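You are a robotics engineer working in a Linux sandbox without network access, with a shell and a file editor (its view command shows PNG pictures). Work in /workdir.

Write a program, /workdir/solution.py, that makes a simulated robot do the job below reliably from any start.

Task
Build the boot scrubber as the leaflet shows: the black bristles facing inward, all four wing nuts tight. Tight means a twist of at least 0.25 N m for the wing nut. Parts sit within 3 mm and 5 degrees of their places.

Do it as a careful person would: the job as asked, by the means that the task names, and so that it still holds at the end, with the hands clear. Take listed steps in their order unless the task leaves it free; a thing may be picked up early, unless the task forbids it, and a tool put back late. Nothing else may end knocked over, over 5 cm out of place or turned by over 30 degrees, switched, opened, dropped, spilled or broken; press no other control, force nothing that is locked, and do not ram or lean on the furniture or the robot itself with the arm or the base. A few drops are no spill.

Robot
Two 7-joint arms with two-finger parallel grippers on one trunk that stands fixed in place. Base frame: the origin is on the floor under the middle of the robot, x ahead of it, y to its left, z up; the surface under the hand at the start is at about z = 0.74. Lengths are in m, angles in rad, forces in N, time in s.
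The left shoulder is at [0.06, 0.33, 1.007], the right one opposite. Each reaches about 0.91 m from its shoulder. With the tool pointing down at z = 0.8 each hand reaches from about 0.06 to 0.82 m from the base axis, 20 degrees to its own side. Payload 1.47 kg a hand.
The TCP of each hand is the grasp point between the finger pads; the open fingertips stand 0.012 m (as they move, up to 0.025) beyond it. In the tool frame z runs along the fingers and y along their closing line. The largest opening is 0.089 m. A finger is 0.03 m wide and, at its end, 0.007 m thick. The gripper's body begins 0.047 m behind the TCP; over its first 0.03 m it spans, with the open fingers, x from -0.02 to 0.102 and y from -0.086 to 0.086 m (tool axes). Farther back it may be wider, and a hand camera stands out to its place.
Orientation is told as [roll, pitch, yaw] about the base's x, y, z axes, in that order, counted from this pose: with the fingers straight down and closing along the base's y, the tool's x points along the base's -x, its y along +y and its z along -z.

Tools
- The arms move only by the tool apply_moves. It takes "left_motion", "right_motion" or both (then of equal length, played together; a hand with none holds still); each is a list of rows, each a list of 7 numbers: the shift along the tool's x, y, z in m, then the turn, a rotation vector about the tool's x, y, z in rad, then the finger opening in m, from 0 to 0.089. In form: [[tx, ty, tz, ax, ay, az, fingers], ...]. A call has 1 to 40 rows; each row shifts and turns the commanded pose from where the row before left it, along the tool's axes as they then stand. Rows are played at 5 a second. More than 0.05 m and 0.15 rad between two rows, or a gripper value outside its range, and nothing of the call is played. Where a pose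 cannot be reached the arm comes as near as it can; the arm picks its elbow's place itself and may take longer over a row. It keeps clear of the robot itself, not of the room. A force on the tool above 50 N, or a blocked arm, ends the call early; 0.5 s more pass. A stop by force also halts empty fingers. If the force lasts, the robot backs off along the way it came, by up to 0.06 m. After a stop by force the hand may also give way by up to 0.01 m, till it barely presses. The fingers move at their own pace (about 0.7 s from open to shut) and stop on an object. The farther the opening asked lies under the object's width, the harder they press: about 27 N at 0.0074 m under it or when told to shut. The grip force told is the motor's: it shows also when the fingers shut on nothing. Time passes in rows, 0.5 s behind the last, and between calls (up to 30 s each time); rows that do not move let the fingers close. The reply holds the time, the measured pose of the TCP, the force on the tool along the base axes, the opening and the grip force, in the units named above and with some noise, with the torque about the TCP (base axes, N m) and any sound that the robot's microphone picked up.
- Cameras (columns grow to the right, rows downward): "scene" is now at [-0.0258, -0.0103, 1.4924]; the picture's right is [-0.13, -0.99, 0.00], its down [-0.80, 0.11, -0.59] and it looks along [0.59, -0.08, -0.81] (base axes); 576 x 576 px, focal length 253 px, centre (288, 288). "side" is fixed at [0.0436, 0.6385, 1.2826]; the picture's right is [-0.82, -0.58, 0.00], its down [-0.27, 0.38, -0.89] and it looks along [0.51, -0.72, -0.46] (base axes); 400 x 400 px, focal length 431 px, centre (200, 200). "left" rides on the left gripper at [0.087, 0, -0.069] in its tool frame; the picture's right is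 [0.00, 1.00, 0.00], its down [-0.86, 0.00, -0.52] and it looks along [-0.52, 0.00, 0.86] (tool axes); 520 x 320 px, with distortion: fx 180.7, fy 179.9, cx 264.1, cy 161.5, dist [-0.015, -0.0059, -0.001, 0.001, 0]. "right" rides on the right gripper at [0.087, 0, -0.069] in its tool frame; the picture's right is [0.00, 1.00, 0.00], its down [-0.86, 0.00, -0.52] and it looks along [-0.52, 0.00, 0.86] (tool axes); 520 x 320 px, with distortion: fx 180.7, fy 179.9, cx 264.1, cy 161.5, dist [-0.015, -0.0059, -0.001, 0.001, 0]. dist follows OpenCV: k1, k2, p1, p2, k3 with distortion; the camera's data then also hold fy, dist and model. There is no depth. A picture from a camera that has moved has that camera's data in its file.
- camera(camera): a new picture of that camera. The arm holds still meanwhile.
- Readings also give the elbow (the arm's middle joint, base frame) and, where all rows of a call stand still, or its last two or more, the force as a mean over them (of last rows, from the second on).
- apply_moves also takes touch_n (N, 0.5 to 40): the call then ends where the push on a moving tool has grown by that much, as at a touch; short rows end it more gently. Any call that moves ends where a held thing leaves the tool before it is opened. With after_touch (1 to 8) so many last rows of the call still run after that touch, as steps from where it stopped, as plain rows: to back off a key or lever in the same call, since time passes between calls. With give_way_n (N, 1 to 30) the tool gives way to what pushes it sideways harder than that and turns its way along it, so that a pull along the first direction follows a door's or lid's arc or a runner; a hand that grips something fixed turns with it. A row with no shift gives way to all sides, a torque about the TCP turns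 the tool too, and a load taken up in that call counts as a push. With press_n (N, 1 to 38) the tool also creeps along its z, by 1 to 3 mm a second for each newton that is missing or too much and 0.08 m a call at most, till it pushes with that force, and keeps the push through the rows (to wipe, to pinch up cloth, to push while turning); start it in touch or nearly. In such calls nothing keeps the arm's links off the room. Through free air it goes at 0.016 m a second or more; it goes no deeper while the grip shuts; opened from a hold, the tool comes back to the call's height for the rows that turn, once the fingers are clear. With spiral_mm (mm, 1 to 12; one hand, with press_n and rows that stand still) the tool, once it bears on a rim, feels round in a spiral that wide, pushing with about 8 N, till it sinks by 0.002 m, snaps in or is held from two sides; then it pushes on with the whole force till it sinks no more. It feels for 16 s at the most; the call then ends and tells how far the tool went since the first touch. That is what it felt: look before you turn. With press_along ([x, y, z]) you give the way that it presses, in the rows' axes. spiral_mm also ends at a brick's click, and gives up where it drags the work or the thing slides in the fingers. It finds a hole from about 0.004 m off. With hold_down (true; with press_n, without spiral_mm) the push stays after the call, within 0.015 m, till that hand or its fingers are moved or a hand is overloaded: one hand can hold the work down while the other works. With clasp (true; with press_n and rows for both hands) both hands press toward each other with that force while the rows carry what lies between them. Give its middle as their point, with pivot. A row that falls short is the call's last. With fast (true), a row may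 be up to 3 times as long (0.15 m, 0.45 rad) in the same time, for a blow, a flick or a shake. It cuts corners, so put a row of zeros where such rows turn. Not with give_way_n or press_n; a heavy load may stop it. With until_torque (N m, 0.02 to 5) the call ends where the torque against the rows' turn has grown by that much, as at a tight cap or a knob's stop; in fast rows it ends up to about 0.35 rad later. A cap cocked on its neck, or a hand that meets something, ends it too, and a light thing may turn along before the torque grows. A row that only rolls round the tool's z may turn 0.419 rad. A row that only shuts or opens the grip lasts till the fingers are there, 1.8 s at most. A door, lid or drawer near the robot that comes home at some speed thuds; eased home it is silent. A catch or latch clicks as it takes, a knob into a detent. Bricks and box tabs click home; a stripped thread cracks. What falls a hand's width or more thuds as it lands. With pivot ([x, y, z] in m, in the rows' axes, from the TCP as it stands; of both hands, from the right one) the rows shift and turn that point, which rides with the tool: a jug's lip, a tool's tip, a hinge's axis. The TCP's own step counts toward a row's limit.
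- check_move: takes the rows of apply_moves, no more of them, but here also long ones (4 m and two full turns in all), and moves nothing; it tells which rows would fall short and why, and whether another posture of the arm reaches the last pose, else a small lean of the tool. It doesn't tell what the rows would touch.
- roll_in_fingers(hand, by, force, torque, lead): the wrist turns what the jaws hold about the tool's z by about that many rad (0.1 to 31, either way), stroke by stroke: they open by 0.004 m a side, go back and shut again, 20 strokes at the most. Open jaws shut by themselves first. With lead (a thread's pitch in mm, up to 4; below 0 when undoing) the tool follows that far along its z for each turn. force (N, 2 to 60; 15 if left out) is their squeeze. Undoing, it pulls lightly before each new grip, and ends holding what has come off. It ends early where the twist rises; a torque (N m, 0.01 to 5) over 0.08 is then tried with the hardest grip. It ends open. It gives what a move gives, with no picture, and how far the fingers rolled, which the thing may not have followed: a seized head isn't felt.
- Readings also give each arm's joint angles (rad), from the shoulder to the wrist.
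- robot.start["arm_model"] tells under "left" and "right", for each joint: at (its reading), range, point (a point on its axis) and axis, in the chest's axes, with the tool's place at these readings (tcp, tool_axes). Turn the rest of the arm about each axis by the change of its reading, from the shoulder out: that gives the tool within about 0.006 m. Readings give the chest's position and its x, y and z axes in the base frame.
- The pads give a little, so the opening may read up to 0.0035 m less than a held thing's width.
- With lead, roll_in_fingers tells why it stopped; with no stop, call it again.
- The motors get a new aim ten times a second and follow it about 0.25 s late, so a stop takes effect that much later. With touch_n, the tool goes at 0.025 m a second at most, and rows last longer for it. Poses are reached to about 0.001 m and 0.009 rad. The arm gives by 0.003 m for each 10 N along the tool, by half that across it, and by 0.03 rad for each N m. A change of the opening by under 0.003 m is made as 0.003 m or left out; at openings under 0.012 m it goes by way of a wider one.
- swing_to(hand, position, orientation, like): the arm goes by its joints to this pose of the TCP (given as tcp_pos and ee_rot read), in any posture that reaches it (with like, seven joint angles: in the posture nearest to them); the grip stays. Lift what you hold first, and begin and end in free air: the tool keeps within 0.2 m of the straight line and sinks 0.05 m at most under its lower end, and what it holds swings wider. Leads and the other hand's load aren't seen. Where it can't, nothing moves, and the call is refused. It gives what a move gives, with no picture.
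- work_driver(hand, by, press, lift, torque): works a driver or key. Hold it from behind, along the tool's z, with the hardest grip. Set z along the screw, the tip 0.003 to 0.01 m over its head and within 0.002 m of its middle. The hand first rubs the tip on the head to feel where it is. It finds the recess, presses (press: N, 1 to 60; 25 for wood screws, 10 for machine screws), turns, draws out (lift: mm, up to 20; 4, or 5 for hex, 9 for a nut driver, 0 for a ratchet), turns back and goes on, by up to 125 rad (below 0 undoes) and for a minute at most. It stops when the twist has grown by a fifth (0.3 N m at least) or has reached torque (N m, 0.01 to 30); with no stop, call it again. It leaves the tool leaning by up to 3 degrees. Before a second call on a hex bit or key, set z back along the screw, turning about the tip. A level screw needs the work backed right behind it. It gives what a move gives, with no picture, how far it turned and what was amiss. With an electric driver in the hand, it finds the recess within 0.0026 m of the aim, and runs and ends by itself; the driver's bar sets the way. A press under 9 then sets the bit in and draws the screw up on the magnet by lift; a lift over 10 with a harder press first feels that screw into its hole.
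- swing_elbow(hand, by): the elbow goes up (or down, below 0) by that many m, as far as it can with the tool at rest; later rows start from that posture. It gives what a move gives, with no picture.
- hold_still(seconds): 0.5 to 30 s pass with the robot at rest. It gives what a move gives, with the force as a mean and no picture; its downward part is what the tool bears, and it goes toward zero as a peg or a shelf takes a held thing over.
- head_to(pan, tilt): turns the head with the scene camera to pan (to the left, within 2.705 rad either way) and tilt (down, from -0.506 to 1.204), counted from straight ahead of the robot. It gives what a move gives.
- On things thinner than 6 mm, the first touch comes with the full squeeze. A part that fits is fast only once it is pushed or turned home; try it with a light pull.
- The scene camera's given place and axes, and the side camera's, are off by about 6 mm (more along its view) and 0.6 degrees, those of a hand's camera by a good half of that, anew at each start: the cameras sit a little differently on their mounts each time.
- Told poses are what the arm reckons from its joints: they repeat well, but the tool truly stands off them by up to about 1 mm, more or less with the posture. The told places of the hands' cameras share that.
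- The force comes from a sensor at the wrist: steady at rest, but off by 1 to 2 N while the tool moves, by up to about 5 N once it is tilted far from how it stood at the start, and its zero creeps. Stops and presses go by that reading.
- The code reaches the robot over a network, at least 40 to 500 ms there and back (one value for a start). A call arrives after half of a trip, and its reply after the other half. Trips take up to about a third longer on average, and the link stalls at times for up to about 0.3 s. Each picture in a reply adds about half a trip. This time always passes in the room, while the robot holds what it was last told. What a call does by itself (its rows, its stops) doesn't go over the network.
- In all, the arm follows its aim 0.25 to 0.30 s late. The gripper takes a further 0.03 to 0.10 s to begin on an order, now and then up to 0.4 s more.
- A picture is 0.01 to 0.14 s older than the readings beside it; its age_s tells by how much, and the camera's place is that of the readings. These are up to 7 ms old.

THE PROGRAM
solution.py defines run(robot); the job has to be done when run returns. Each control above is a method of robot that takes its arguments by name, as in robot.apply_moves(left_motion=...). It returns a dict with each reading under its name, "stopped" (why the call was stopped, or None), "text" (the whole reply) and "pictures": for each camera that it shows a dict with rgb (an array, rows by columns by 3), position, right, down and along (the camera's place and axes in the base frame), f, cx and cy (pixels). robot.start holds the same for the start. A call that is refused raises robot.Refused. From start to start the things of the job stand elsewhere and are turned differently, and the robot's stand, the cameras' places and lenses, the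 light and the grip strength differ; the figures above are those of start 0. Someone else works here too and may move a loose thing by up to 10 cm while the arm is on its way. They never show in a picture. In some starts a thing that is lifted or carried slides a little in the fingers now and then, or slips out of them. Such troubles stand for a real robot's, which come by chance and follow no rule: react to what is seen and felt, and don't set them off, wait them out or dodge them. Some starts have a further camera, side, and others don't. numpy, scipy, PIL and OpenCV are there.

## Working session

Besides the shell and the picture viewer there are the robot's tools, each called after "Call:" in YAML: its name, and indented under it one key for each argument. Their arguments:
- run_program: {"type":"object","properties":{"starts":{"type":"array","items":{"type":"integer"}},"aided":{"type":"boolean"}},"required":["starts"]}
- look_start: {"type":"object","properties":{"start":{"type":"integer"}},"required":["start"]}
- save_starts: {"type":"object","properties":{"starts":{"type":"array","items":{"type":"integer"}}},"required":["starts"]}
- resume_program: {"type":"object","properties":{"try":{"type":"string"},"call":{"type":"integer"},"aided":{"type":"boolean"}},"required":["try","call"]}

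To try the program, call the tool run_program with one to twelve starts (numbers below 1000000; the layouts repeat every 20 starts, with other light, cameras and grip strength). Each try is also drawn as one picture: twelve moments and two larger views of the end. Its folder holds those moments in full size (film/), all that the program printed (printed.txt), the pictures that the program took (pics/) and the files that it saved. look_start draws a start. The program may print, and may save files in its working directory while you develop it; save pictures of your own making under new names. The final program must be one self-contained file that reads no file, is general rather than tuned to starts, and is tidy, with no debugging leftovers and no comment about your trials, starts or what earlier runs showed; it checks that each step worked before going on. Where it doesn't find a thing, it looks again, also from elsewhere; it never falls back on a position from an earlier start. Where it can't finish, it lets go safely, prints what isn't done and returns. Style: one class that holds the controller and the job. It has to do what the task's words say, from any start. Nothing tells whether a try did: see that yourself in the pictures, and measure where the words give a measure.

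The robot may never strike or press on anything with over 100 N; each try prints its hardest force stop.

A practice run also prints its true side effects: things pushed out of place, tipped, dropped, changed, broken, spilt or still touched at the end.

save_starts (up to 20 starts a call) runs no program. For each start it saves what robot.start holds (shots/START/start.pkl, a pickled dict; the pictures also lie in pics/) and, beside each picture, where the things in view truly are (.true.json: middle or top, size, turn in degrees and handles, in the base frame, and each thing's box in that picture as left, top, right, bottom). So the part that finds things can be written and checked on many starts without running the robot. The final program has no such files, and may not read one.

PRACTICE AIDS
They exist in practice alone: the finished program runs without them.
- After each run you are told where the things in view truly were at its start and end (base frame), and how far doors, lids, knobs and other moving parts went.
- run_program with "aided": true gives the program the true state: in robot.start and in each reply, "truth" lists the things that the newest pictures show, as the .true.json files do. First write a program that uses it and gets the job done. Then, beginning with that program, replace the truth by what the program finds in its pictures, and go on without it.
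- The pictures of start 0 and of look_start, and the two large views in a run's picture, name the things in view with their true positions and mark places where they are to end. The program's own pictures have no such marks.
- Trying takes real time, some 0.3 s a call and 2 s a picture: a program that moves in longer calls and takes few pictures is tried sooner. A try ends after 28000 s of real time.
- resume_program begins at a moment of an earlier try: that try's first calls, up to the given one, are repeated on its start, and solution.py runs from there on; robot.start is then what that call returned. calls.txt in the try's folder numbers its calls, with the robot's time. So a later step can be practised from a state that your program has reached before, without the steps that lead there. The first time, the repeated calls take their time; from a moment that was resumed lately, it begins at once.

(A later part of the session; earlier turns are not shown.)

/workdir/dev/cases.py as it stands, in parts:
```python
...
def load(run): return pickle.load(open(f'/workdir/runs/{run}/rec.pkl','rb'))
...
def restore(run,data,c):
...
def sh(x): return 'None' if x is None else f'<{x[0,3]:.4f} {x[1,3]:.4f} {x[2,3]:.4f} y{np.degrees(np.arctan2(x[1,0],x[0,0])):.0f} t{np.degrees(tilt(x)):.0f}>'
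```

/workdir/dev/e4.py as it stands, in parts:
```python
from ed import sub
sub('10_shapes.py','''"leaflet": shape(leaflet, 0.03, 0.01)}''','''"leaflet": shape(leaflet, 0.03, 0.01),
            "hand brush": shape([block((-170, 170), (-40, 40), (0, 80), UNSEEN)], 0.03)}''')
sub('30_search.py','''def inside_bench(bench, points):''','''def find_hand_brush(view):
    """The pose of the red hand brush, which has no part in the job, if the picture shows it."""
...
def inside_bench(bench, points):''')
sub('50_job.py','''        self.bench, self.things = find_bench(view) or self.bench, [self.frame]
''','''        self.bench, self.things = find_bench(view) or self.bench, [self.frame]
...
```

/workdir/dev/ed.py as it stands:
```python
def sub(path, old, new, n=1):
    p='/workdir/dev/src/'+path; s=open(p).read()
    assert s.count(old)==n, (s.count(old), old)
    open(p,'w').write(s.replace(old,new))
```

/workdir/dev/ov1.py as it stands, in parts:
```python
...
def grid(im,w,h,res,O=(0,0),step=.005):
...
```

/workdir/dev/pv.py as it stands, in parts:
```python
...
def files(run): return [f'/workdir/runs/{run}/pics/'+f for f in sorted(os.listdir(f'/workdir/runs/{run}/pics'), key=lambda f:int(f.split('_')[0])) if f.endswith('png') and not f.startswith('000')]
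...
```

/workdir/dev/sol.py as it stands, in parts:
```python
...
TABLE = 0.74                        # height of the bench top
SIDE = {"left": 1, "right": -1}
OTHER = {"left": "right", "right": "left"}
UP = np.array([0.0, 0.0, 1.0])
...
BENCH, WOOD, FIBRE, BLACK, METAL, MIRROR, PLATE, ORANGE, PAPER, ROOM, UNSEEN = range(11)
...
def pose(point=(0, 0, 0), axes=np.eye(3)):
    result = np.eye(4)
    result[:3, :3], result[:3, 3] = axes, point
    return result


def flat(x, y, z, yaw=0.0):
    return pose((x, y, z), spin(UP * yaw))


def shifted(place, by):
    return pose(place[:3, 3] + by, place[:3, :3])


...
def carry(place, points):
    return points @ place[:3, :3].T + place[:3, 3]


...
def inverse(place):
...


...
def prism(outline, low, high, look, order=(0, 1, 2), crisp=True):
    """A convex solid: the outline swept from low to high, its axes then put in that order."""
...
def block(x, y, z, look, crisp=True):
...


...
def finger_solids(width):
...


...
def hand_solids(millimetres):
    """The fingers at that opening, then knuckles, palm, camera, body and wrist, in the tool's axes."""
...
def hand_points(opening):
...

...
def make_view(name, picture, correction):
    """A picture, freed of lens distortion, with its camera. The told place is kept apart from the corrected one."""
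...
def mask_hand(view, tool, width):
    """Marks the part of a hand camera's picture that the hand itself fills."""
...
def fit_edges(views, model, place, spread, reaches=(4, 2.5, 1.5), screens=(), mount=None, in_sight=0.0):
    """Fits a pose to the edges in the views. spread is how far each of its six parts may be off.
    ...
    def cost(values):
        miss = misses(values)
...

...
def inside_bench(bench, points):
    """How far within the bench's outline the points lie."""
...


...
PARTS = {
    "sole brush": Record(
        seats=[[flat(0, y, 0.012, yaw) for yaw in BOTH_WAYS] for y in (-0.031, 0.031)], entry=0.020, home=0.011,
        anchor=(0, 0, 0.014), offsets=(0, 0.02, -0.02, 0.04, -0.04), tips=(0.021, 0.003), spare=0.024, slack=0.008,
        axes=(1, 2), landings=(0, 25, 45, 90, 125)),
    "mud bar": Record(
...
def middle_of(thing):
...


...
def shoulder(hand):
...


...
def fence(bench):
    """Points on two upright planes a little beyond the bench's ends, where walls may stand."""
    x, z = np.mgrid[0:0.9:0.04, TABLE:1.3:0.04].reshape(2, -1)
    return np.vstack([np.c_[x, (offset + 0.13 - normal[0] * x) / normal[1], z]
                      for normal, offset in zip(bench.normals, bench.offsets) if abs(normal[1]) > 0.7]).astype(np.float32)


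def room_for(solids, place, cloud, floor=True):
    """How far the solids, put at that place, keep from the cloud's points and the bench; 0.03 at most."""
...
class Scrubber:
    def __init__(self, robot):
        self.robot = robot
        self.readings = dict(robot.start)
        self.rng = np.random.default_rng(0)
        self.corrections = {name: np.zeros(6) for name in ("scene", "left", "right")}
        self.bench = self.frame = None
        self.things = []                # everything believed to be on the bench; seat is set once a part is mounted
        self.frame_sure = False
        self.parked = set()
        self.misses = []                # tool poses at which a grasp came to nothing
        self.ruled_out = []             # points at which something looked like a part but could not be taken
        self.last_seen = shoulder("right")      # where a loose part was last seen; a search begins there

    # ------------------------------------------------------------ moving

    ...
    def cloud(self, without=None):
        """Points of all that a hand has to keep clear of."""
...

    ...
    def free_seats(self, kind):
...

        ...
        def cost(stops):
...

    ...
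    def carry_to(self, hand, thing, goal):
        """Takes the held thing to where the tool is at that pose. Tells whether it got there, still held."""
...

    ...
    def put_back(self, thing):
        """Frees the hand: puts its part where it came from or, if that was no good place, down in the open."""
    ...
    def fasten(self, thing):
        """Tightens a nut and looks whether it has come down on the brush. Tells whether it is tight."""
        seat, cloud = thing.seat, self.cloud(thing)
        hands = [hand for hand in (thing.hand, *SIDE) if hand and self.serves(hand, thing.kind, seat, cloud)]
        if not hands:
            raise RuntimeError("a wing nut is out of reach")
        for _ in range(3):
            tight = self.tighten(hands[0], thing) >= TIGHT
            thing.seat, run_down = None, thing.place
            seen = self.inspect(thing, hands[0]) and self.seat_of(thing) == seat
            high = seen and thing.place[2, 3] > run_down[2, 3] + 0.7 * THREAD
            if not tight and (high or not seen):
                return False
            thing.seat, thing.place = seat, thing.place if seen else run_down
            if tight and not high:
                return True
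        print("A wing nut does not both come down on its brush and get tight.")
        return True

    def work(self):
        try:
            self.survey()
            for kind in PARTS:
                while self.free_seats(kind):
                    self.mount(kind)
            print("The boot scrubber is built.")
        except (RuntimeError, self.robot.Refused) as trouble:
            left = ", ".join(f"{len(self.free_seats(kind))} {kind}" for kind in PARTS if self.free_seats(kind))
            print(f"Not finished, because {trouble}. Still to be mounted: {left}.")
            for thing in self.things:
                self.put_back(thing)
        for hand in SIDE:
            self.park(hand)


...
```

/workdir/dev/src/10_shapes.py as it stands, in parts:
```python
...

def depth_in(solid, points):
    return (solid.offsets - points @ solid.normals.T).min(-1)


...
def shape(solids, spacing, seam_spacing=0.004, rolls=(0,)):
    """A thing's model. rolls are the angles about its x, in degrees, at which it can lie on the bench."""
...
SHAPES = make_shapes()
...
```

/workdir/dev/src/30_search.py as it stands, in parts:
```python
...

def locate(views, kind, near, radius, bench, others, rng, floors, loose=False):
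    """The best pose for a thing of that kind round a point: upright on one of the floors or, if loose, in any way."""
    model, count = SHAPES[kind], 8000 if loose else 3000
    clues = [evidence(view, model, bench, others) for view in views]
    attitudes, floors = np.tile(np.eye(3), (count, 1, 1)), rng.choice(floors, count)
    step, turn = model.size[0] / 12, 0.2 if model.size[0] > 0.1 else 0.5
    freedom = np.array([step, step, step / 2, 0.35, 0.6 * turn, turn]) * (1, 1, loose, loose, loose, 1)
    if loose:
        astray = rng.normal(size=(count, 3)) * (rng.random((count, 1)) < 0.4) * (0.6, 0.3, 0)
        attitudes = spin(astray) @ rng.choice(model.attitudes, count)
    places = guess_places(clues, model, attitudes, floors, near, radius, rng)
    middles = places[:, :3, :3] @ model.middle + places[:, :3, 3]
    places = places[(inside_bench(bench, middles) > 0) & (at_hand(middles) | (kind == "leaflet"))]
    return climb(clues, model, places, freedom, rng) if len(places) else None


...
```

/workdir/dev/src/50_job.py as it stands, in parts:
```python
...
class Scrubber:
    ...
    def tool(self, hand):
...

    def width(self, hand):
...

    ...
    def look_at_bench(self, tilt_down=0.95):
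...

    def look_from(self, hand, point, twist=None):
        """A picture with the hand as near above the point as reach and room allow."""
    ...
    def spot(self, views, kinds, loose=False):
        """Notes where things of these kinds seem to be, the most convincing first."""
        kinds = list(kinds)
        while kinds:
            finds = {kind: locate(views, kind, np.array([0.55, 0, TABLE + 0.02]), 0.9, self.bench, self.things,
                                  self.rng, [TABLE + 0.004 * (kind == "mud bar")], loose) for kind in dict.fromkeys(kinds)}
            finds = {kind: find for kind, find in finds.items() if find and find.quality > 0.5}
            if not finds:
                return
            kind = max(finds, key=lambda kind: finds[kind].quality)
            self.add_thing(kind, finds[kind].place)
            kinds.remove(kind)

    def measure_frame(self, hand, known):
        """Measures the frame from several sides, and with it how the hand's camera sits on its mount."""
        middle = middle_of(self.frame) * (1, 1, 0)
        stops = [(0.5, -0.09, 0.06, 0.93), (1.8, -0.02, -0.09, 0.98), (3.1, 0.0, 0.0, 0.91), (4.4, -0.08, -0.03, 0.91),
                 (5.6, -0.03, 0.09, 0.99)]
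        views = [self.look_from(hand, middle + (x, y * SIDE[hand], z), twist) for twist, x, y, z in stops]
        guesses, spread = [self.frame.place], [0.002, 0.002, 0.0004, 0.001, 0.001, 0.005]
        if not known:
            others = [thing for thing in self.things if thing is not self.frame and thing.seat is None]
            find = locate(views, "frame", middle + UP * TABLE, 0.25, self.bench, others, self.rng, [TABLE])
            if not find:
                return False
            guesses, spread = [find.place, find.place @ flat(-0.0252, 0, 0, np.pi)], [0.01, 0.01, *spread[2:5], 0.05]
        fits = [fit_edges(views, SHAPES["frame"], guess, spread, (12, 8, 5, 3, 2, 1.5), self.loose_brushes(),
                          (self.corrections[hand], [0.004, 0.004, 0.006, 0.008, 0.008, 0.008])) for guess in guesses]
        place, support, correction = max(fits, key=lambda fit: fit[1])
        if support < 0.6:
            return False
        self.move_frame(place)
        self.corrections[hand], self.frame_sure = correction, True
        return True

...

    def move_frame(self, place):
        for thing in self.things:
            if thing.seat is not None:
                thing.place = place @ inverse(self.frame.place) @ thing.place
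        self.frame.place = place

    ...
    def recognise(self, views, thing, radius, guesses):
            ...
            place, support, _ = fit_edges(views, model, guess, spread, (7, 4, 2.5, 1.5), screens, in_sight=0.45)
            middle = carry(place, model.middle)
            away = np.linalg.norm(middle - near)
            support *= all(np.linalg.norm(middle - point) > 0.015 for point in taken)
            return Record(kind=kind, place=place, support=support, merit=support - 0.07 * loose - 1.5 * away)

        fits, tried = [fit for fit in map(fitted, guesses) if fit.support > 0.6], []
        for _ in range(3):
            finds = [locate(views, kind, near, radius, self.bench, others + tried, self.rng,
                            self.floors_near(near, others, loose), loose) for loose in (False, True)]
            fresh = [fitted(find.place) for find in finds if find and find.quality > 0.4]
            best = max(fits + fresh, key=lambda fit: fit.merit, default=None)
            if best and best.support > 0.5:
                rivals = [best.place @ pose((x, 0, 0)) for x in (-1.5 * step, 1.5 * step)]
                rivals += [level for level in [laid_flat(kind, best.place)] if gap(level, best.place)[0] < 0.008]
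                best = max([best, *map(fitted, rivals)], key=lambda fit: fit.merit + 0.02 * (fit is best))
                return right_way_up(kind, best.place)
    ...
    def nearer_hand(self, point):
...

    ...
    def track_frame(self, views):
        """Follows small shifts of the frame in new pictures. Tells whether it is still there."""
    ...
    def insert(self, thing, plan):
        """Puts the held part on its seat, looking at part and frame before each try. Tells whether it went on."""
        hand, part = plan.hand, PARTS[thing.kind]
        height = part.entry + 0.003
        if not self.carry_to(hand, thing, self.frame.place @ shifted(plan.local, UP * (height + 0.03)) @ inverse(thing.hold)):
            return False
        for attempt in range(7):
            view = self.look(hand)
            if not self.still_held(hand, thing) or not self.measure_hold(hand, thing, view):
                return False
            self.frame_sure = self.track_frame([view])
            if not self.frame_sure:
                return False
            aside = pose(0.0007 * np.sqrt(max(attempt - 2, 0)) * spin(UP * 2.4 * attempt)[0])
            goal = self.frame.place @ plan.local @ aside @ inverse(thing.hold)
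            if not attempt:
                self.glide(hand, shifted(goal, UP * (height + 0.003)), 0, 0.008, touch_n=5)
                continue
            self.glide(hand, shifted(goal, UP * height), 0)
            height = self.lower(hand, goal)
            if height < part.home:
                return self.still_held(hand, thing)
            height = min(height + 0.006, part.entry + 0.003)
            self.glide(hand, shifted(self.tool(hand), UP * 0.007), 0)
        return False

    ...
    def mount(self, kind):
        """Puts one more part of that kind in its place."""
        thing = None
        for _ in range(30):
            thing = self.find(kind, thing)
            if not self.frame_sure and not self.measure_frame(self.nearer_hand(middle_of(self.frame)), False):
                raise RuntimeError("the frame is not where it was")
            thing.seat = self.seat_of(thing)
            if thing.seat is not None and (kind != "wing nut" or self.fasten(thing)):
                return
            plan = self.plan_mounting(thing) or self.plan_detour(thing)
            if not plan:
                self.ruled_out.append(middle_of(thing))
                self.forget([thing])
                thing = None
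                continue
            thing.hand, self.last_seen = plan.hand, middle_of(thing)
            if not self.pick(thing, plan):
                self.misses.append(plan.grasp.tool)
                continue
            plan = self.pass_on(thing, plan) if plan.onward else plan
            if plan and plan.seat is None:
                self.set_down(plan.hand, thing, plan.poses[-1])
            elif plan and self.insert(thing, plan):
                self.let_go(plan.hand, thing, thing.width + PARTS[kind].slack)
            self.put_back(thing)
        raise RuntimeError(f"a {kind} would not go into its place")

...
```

View /workdir/view/a0.png

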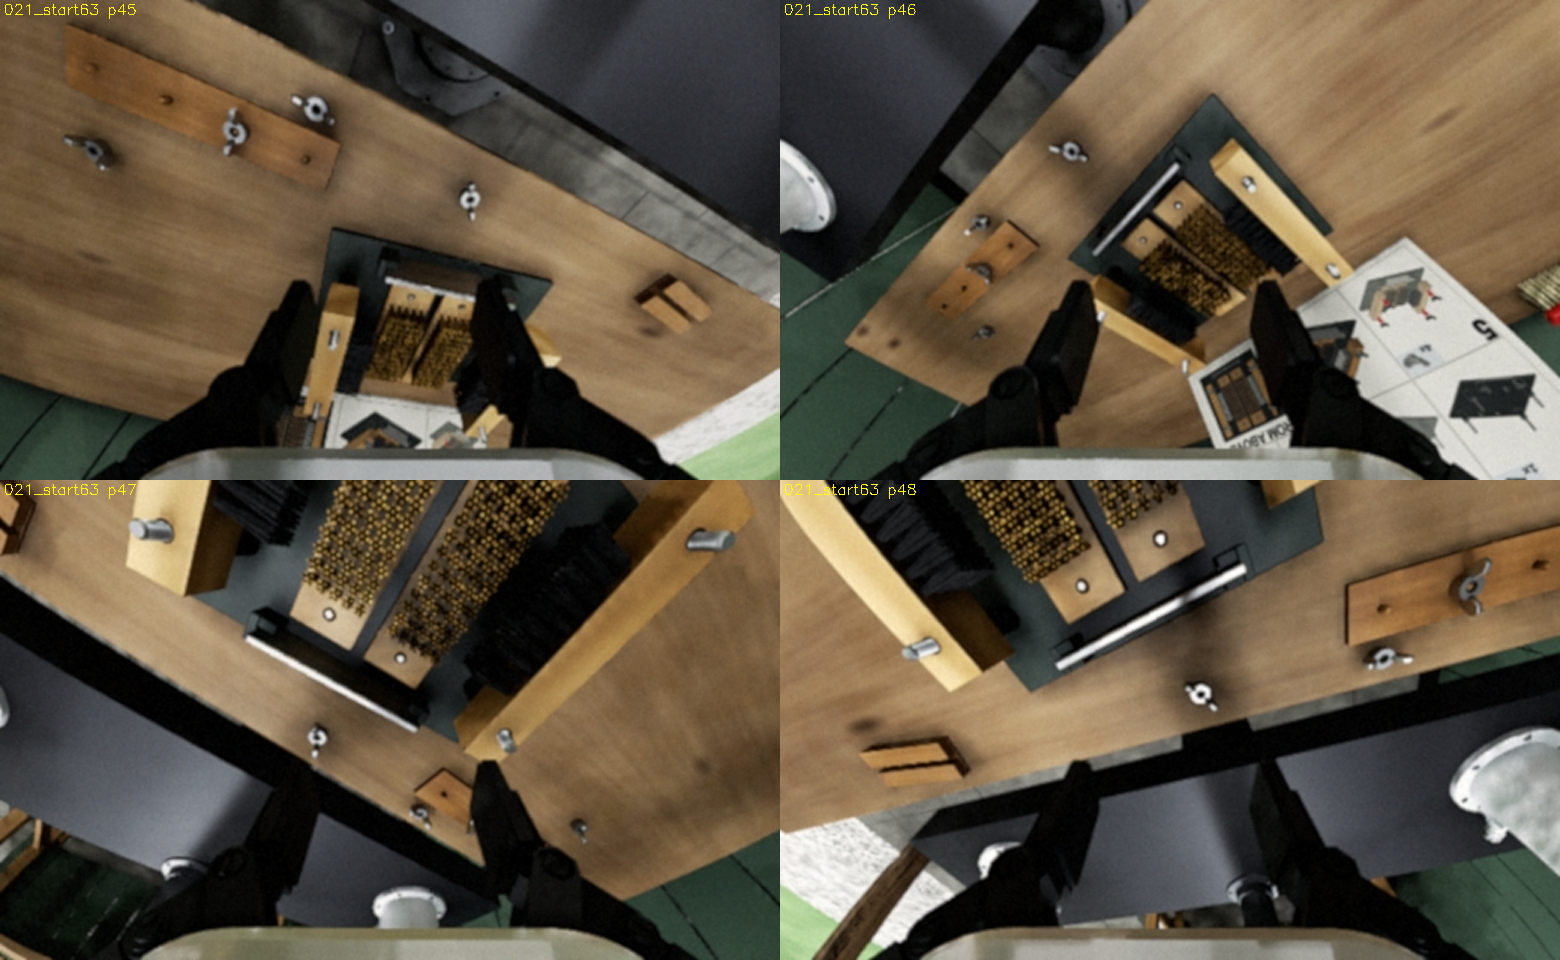

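```bash
cd /workdir/dev; cp -r src src_v5; cat > e.py <<'E'
from ed import sub
sub('10_shapes.py','''def depth_in(solid, points):''','''def moved(solid, place):
    normals = solid.normals @ place[:3, :3].T
    return Record(**{**vars(solid), "corners": carry(place, solid.corners), "wire": carry(place, solid.wire),
                     "normals": normals, "offsets": solid.offsets + normals @ place[:3, 3]})


def depth_in(solid, points):''')
sub('30_search.py','''def locate(views, kind, near, radius, bench, others, rng, floors, loose=False):
    """The best pose for a thing of that kind round a point: upright on one of the floors or, if loose, in any way."""
    model, count = SHAPES[kind], 8000 if loose else 3000
''','''def locate(views, model, near, radius, bench, others, rng, floors, loose=False):
    """The best pose for the model round a point: upright on one of the floors or, if loose, in any way."""
    count = 8000 if loose else 3000
''')
sub('30_search.py','(kind == "leaflet"))]','(model is SHAPES["leaflet"]))]')
sub('50_job.py','locate(views, kind, np.array([0.55','locate(views, SHAPES[kind], np.array([0.55')
sub('50_job.py','locate(views, kind, near, radius','locate(views, model, near, radius')
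import re
s=open('src/50_job.py').read()
a=s.index('    def measure_frame('); b=s.index('    def move_frame(')
s=s[:a]+'''    def views_of_frame(self, hand):
        middle = middle_of(self.frame) * (1, 1, 0)
        stops = [(0.5, -0.09, 0.06, 0.93), (1.8, -0.02, -0.09, 0.98), (3.1, 0.0, 0.0, 0.91), (4.4, -0.08, -0.03, 0.91),
                 (5.6, -0.03, 0.09, 0.99)]
        return [self.look_from(hand, middle + (x, y * SIDE[hand], z), twist) for twist, x, y, z in stops]

    def guess_frame(self, views, model):
        """The two poses, half a turn apart, in which the views may show the frame."""
        others = [thing for thing in self.things if thing is not self.frame and thing.seat is None]
        find = locate(views, model, middle_of(self.frame), 0.3, self.bench, others, self.rng, [TABLE])
        return [find.place, find.place @ flat(-0.0252, 0, 0, np.pi)] if find else []

    def measure_frame(self, hand, known):
        """Measures the bare frame from several sides, and with it how the hand's camera sits on its mount."""
        views, model = self.views_of_frame(hand), SHAPES["frame"]
        shift, turn = (0.002, 0.005) if known else (0.01, 0.05)
        fits = [fit_edges(views, model, guess, [shift, shift, 0.0004, 0.001, 0.001, turn], (12, 8, 5, 3, 2, 1.5),
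                          mount=(self.corrections[hand], [0.004, 0.004, 0.006, 0.008, 0.008, 0.008]))
                for guess in ([self.frame.place] if known else self.guess_frame(views, model))]
        place, support, correction = max(fits, key=lambda fit: fit[1], default=(None, 0, None))
        self.frame_sure = support >= 0.6
        if self.frame_sure:
            self.frame.place, self.corrections[hand] = place, correction
        return self.frame_sure

    def find_frame(self):
        """Looks for the frame, with all that is mounted on it, after it was not seen in its place."""
        back, nearer = inverse(self.frame.place), self.nearer_hand(middle_of(self.frame))
        model = shape([moved(solid, back @ thing.place) for thing in self.things
                       if thing is self.frame or thing.seat is not None for solid in SHAPES[thing.kind].solids], 0.02)
        for camera in (nearer, OTHER[nearer], "scene", nearer):
            views = self.views_of_frame(camera) if camera in SIDE else [self.look_at_bench()]
            fits = [fit_edges(views, model, guess, [0.01, 0.01, 0, 0, 0, 0.05], (12, 8, 5, 3, 1.5))
                    for guess in (self.frame.place, *self.guess_frame(views, model))]
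            place, support, _ = max(fits, key=lambda fit: fit[1])
            if support > 0.45:
                self.move_frame(place)
                self.frame_sure = camera in SIDE and self.track_frame(views)
            if self.frame_sure:
                return
        raise RuntimeError("the frame is not where it was")

'''+s[b:]
open('src/50_job.py','w').write(s)
sub('50_job.py','''            if not self.frame_sure and not self.measure_frame(self.nearer_hand(middle_of(self.frame)), False):
                raise RuntimeError("the frame is not where it was")
''','''            if not self.frame_sure:
                self.find_frame()
''')
E
python e.py; sh mk.sh; grep -n "loose_brushes" src/*
cat > t_mf.py <<'E'
from cases import *
import time
run='021_start63'; data=load(run); st,rec,cs=data
pics=[(a,b,r) for n,k,r in rec if isinstance(r,dict) for a,b in r['pictures'].items()]
calls=[i for i,(n,k,r) in enumerate(rec) if isinstance(r,dict) for a in r['pictures']]
F=pv.files(run)[1:]
_f=sol.fit_edges
def f(*a,**k):
    r=_f(*a,**k); print('   fit',sh(r[0]),round(r[1],2)); return r
sol.fit_edges=f
for c in cs:
    if c['name']!='measure_frame': continue
    job,_=restore(run,data,dict(c,args=[])); hand=c['args'][0]
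    idx=[i for i,n in enumerate(calls) if n>=c['n']][:5]; views=[]
    for i in idx:
        name,p,r=pics[i]; v=make_view(name,dict(p,rgb=np.array(Image.open(F[i]).convert('RGB'))),job.corrections[name])
        job.readings.update(r); mask_hand(v,job.tool(name),job.width(name)); views.append(v)
    job.views_of_frame=lambda h:views; job.frame_sure=False; job.look_at_bench=lambda:views[0]
    print(c['n'],hand,sh(job.frame.place),[(t.kind,t.seat) for t in job.things if t.seat is not None]); t0=time.time()
    job.find_frame(); print(' ->',sh(job.frame.place),time.time()-t0)
E
python t_mf.py
```

```text
26 left <0.5016 0.0977 0.7399 y26 t0> [('sole brush', 0), ('sole brush', 1), ('mud bar', 0)]
   fit <0.4992 0.0984 0.7399 y27 t0> 0.27
   fit <0.4621 0.0307 0.7400 y9 t0> 0.83
   fit <0.4374 0.0272 0.7400 y-171 t0> 0.4
   fit <0.4621 0.0309 0.7400 y9 t0> 0.84
 -> <0.4621 0.0309 0.7400 y9 t0> 3.7641677856445312
84 left <0.4477 0.0440 0.7400 y3 t0> [('sole brush', 0), ('sole brush', 1), ('side brush', 1), ('mud bar', 0)]
   fit <0.4581 0.0382 0.7400 y5 t0> 0.31
   fit <0.4618 0.0308 0.7400 y9 t0> 0.83
   fit <0.4367 0.0275 0.7400 y-171 t0> 0.39
   fit <0.4619 0.0308 0.7400 y9 t0> 0.83
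 -> <0.4619 0.0308 0.7400 y9 t0> 4.50230598449707
143 right <0.3885 -0.0211 0.7400 y-3 t0> [('sole brush', 0), ('sole brush', 1), ('side brush', 1), ('side brush', 0), ('mud bar', 0)]
   fit <0.3870 -0.0217 0.7400 y-4 t0> 0.19
   fit <0.4616 0.0306 0.7400 y9 t0> 0.74
   fit <0.4369 0.0275 0.7400 y-171 t0> 0.48
   fit <0.4615 0.0310 0.7400 y9 t0> 0.74
 -> <0.4615 0.0310 0.7400 y9 t0> 5.047215223312378
```

```bash
cd /workdir/dev; cat build.py; awk 'length>120 {print FILENAME":"FNR": "length": "$0}' src/*.py
```

```text
import glob
s=''.join(open(f).read() for f in sorted(glob.glob('/workdir/dev/src/*.py')))
open('/workdir/dev/sol.py','w').write(s)
src/10_shapes.py:101: 123:     frame = [block((-124.8, 99.6), (-134.5, 134.5), (3, 11.3), PLATE), block((-99, 75), (-110, 110), (0, 3), PLATE, False)]
src/10_shapes.py:150: 126:     return finger_solids(millimetres / 1000) + [prism(knuckle * (side, 1), -14, 14, BLACK, (2, 0, 1)) for side in (-1, 1)] + [
src/30_search.py:62: 122:     """For viewing directions all round: an even choice of the skin points seen, and a halo of points just beside them."""
src/40_plan.py:139: 122:                       for normal, offset in zip(bench.normals, bench.offsets) if abs(normal[1]) > 0.7]).astype(np.float32)
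src/40_plan.py:177: 122:     """Ways to bring the hand to a thing: its pose at the point of the pinch, the thing's axis it closes along, a cost."""
src/40_plan.py:188: 127:             yield base @ pose((slide, 0, 0)), axis, 45 * abs(offset) + 60 * abs(slide) + abs(lean) + 0.3 * (closing is not own)
src/50_job.py:81: 123:             return min(room_for(solids, tool, cloud[::2]), 1, *(room_for(SHAPES[held.kind].hull, q, cloud) for q in loads))
src/50_job.py:185: 123:                                   self.rng, [TABLE + 0.004 * (kind == "mud bar")], loose) for kind in dict.fromkeys(kinds)}
src/50_job.py:256: 121:         self.corrections["scene"] = fit_edges([view], SHAPES["frame"], self.frame.place, np.zeros(6), (12, 8, 5, 3, 1.5),
src/50_job.py:321: 129:             seats = [self.frame.place @ local for seat in self.free_seats(thing.kind) for local in PARTS[thing.kind].seats[seat]]
src/50_job.py:335: 125:             points = [np.array([x + shift, y + shift, TABLE]) for x in (0.29, 0.47, 0.65) for y in np.arange(-0.7, 0.7, 0.2)]
src/50_job.py:338: 123:             for point in sorted(points, key=lambda q: np.linalg.norm(q - self.last_seen) + (self.nearer_hand(q) != first)):
src/50_job.py:375: 122:         """Measures how the thing sits in the fingers, where it may have slid or swung. Tells whether it is seen there."""
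src/50_job.py:380: 124:         if thing.kind == "mud bar" and closing[1] > 0.9:        # seen edge-on, it shows only where it is across the fingers
src/50_job.py:408: 131:         for x, y, yaw in sorted(itertools.product((0, 0.008, -0.008), (0, 0.008, -0.008), (0, 0.05, -0.05)), key=np.count_nonzero):
src/50_job.py:409: 122:             fit = fit_edges(views, SHAPES["frame"], self.frame.place @ flat(x, y, 0, yaw), [0.002, 0.002, 0, 0, 0, 0.006],
src/50_job.py:520: 122:                 room = room_for(hand_solids(round(1000 * taking.opening)), taker, carry(tool, hand_points(grasp.opening)))
src/50_job.py:696: 126:         if not self.carry_to(hand, thing, self.frame.place @ shifted(plan.local, UP * (height + 0.03)) @ inverse(thing.hold)):
```

```bash
cd /workdir/runs; grep -h REFUSED */log.txt | sed 's/^ *[0-9]* p *[0-9]* *[0-9]* *//' | cut -c1-150 | sort | uniq -c | sort -rn | head; grep -l Traceback */log.txt
```

```text
      1 REFUSED apply_moves row 8 steps farther than a row can; nothing moved
011_start17/log.txt
011_start2/log.txt
011_start3/log.txt
011_start5/log.txt
011_start8/log.txt
013_start10/log.txt
014_start45/log.txt
021_start63/log.txt
```

```bash
cd /workdir/dev; cat > e.py <<'E'
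from ed import sub
sub('10_shapes.py','''    frame = [block((-124.8, 99.6), (-134.5, 134.5), (3, 11.3), PLATE), block((-99, 75), (-110, 110), (0, 3), PLATE, False)]
''','''    frame = [block((-124.8, 99.6), (-134.5, 134.5), (3, 11.3), PLATE),
             block((-99, 75), (-110, 110), (0, 3), PLATE, False)]
''')
sub('10_shapes.py','''    return finger_solids(millimetres / 1000) + [prism(knuckle * (side, 1), -14, 14, BLACK, (2, 0, 1)) for side in (-1, 1)] + [
        block((-22, 22), (-54, 54), (-80, -46), BLACK), block((60, 110), (-27, 27), (-115, -53), BLACK),
        block((-44, 70), (-56, 56), (-190, -80), BLACK), block((-64, 64), (-64, 64), (-310, -190), BLACK)]



''','''    return [*finger_solids(millimetres / 1000),
            *(prism(knuckle * (side, 1), -14, 14, BLACK, (2, 0, 1)) for side in (-1, 1)),
            block((-22, 22), (-54, 54), (-80, -46), BLACK), block((60, 110), (-27, 27), (-115, -53), BLACK),
            block((-44, 70), (-56, 56), (-190, -80), BLACK), block((-64, 64), (-64, 64), (-310, -190), BLACK)]


''')
sub('30_search.py','"""For viewing directions all round: an even choice of the skin points seen, and a halo of points just beside them."""','"""For viewing directions all round: an even choice of the skin points seen, and a halo just beside them."""')
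sub('40_plan.py','''    return np.vstack([np.c_[x, (offset + 0.13 - normal[0] * x) / normal[1], z]
                      for normal, offset in zip(bench.normals, bench.offsets) if abs(normal[1]) > 0.7]).astype(np.float32)
''','''    planes = [np.c_[x, (offset + 0.13 - normal[0] * x) / normal[1], z]
              for normal, offset in zip(bench.normals, bench.offsets) if abs(normal[1]) > 0.7]
    return np.vstack(planes).astype(np.float32)
''')
sub('40_plan.py','"""Ways to bring the hand to a thing: its pose at the point of the pinch, the thing\'s axis it closes along, a cost."""','"""Ways to bring the hand to a thing: its pose at the pinch, the thing\'s axis that it closes along, a cost."""')
sub('40_plan.py','''            yield base @ pose((slide, 0, 0)), axis, 45 * abs(offset) + 60 * abs(slide) + abs(lean) + 0.3 * (closing is not own)
''','''            cost = 45 * abs(offset) + 60 * abs(slide) + abs(lean) + 0.3 * (closing is not own)
            yield base @ pose((slide, 0, 0)), axis, cost
''')
sub('50_job.py','''            return min(room_for(solids, tool, cloud[::2]), 1, *(room_for(SHAPES[held.kind].hull, q, cloud) for q in loads))
''','''            rooms = [room_for(SHAPES[held.kind].hull, load, cloud) for load in loads]
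            return min([room_for(solids, tool, cloud[::2]), *rooms])
''')
sub('50_job.py','''                                  self.rng, [TABLE + 0.004 * (kind == "mud bar")], loose) for kind in dict.fromkeys(kinds)}
''','''                                  self.rng, [TABLE + 0.004 * (kind == "mud bar")], loose)
                     for kind in dict.fromkeys(kinds)}
''')
sub('50_job.py','''        self.corrections["scene"] = fit_edges([view], SHAPES["frame"], self.frame.place, np.zeros(6), (12, 8, 5, 3, 1.5),
                                              mount=(np.zeros(6), [0.006, 0.006, 0.012, 0.012, 0.012, 0.012]))[2]
''','''        _, _, self.corrections["scene"] = fit_edges(
            [view], SHAPES["frame"], self.frame.place, np.zeros(6), (12, 8, 5, 3, 1.5),
            mount=(np.zeros(6), [0.006, 0.006, 0.012, 0.012, 0.012, 0.012]))
''')
sub('50_job.py','''            seats = [self.frame.place @ local for seat in self.free_seats(thing.kind) for local in PARTS[thing.kind].seats[seat]]
''','''            seats = [self.frame.place @ local for seat in self.free_seats(thing.kind)
                     for local in PARTS[thing.kind].seats[seat]]
''')
sub('50_job.py','''            points = [np.array([x + shift, y + shift, TABLE]) for x in (0.29, 0.47, 0.65) for y in np.arange(-0.7, 0.7, 0.2)]
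            points = [point for point in points if inside_bench(self.bench, point) > -0.03]
            first = self.nearer_hand(self.last_seen)
            for point in sorted(points, key=lambda q: np.linalg.norm(q - self.last_seen) + (self.nearer_hand(q) != first)):
''','''            grid = [np.array([x + shift, y + shift, TABLE])
                    for x in (0.29, 0.47, 0.65) for y in np.arange(-0.7, 0.7, 0.2)]
            first = self.nearer_hand(self.last_seen)
            grid.sort(key=lambda point: np.linalg.norm(point - self.last_seen) + (self.nearer_hand(point) != first))
            for point in (point for point in grid if inside_bench(self.bench, point) > -0.03):
''')
sub('50_job.py','"""Measures how the thing sits in the fingers, where it may have slid or swung. Tells whether it is seen there."""','"""Measures how the thing sits in the fingers, where it may have slid or swung. Tells whether it is seen."""')
sub('50_job.py','''closing[1] > 0.9:        # seen edge-on, it shows only where it is across the fingers''','''closing[1] > 0.9:        # edge-on, only its place across the fingers shows''')
sub('50_job.py','''        for x, y, yaw in sorted(itertools.product((0, 0.008, -0.008), (0, 0.008, -0.008), (0, 0.05, -0.05)), key=np.count_nonzero):
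            fit = fit_edges(views, SHAPES["frame"], self.frame.place @ flat(x, y, 0, yaw), [0.002, 0.002, 0, 0, 0, 0.006],
                            (6, 3, 1.5), screens)
''','''        changes = itertools.product((0, 0.008, -0.008), (0, 0.008, -0.008), (0, 0.05, -0.05))
        for x, y, yaw in sorted(changes, key=np.count_nonzero):
            fit = fit_edges(views, SHAPES["frame"], self.frame.place @ flat(x, y, 0, yaw),
                            [0.002, 0.002, 0, 0, 0, 0.006], (6, 3, 1.5), screens)
''')
sub('50_job.py','''                room = room_for(hand_solids(round(1000 * taking.opening)), taker, carry(tool, hand_points(grasp.opening)))
''','''                giver = carry(tool, hand_points(grasp.opening))
                room = room_for(hand_solids(round(1000 * taking.opening)), taker, giver)
''')
sub('50_job.py','''        if not self.carry_to(hand, thing, self.frame.place @ shifted(plan.local, UP * (height + 0.03)) @ inverse(thing.hold)):
''','''        over = self.frame.place @ shifted(plan.local, UP * (height + 0.03))
        if not self.carry_to(hand, thing, over @ inverse(thing.hold)):
''')
sub('50_job.py','''        self.last_seen = shoulder("right")      # where a loose part was last seen; a search begins there
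''','''        self.last_seen = shoulder("right")      # where a loose part was last seen; a search begins there
        self.undone = []                # what the job still lacks, in words
''')
sub('50_job.py','''        print("A wing nut does not both come down on its brush and get tight.")
        return True
''','''        self.undone.append("a wing nut does not both come down on its brush and get tight")
        return True
''')
sub('50_job.py','''            print("The boot scrubber is built.")
        except (RuntimeError, self.robot.Refused) as trouble:
            left = ", ".join(f"{len(self.free_seats(kind))} {kind}" for kind in PARTS if self.free_seats(kind))
            print(f"Not finished, because {trouble}. Still to be mounted: {left}.")
            for thing in self.things:
                self.put_back(thing)
''','''        except (RuntimeError, self.robot.Refused) as trouble:
            left = ", ".join(f"{len(self.free_seats(kind))} x {kind}" for kind in PARTS if self.free_seats(kind))
            self.undone += [str(trouble), f"still to be mounted: {left}"]
            for thing in self.things:
                self.put_back(thing)
        print(f"Not finished: {'; '.join(self.undone)}." if self.undone else "The boot scrubber is built.")
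''')
E
python e.py; cat > build.py <<'E'
import glob
s='\n\n\n'.join(open(f).read().strip('\n') for f in sorted(glob.glob('/workdir/dev/src/*.py')))+'\n'
open('/workdir/dev/sol.py','w').write(s)
E
sh mk.sh; awk 'length>120 {print FILENAME":"FNR": "length": "$0}' sol.py; head -c 300 devtail.py; tail -30 sol.py
```

```text
# ======== development logging
import pickle as _pk, time as _tm, traceback as _tb
np.set_printoptions(precision=4, suppress=True, linewidth=200)
_LOG = open('log.txt', 'w', buffering=1); _REC = []; _S = Record(depth=0, n=0, pics=0, truth={}, t=0)
def _say(*a): print(f'{_S.n:4d} p{_S.pics:3d} {_S.            tight = self.tighten(hands[0], thing) >= TIGHT
            thing.seat, run_down = None, thing.place
            seen = self.inspect(thing, hands[0]) and self.seat_of(thing) == seat
            high = seen and thing.place[2, 3] > run_down[2, 3] + 0.7 * THREAD
            if not tight and (high or not seen):
                return False
            thing.seat, thing.place = seat, thing.place if seen else run_down
            if tight and not high:
                return True
        self.undone.append("a wing nut does not both come down on its brush and get tight")
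        return True

    def work(self):
        try:
            self.survey()
            for kind in PARTS:
                while self.free_seats(kind):
                    self.mount(kind)
        except (RuntimeError, self.robot.Refused) as trouble:
            left = ", ".join(f"{len(self.free_seats(kind))} x {kind}" for kind in PARTS if self.free_seats(kind))
            self.undone += [str(trouble), f"still to be mounted: {left}"]
            for thing in self.things:
                self.put_back(thing)
        print(f"Not finished: {'; '.join(self.undone)}." if self.undone else "The boot scrubber is built.")
        for hand in SIDE:
            self.park(hand)


def run(robot):
    Scrubber(robot).work()
```

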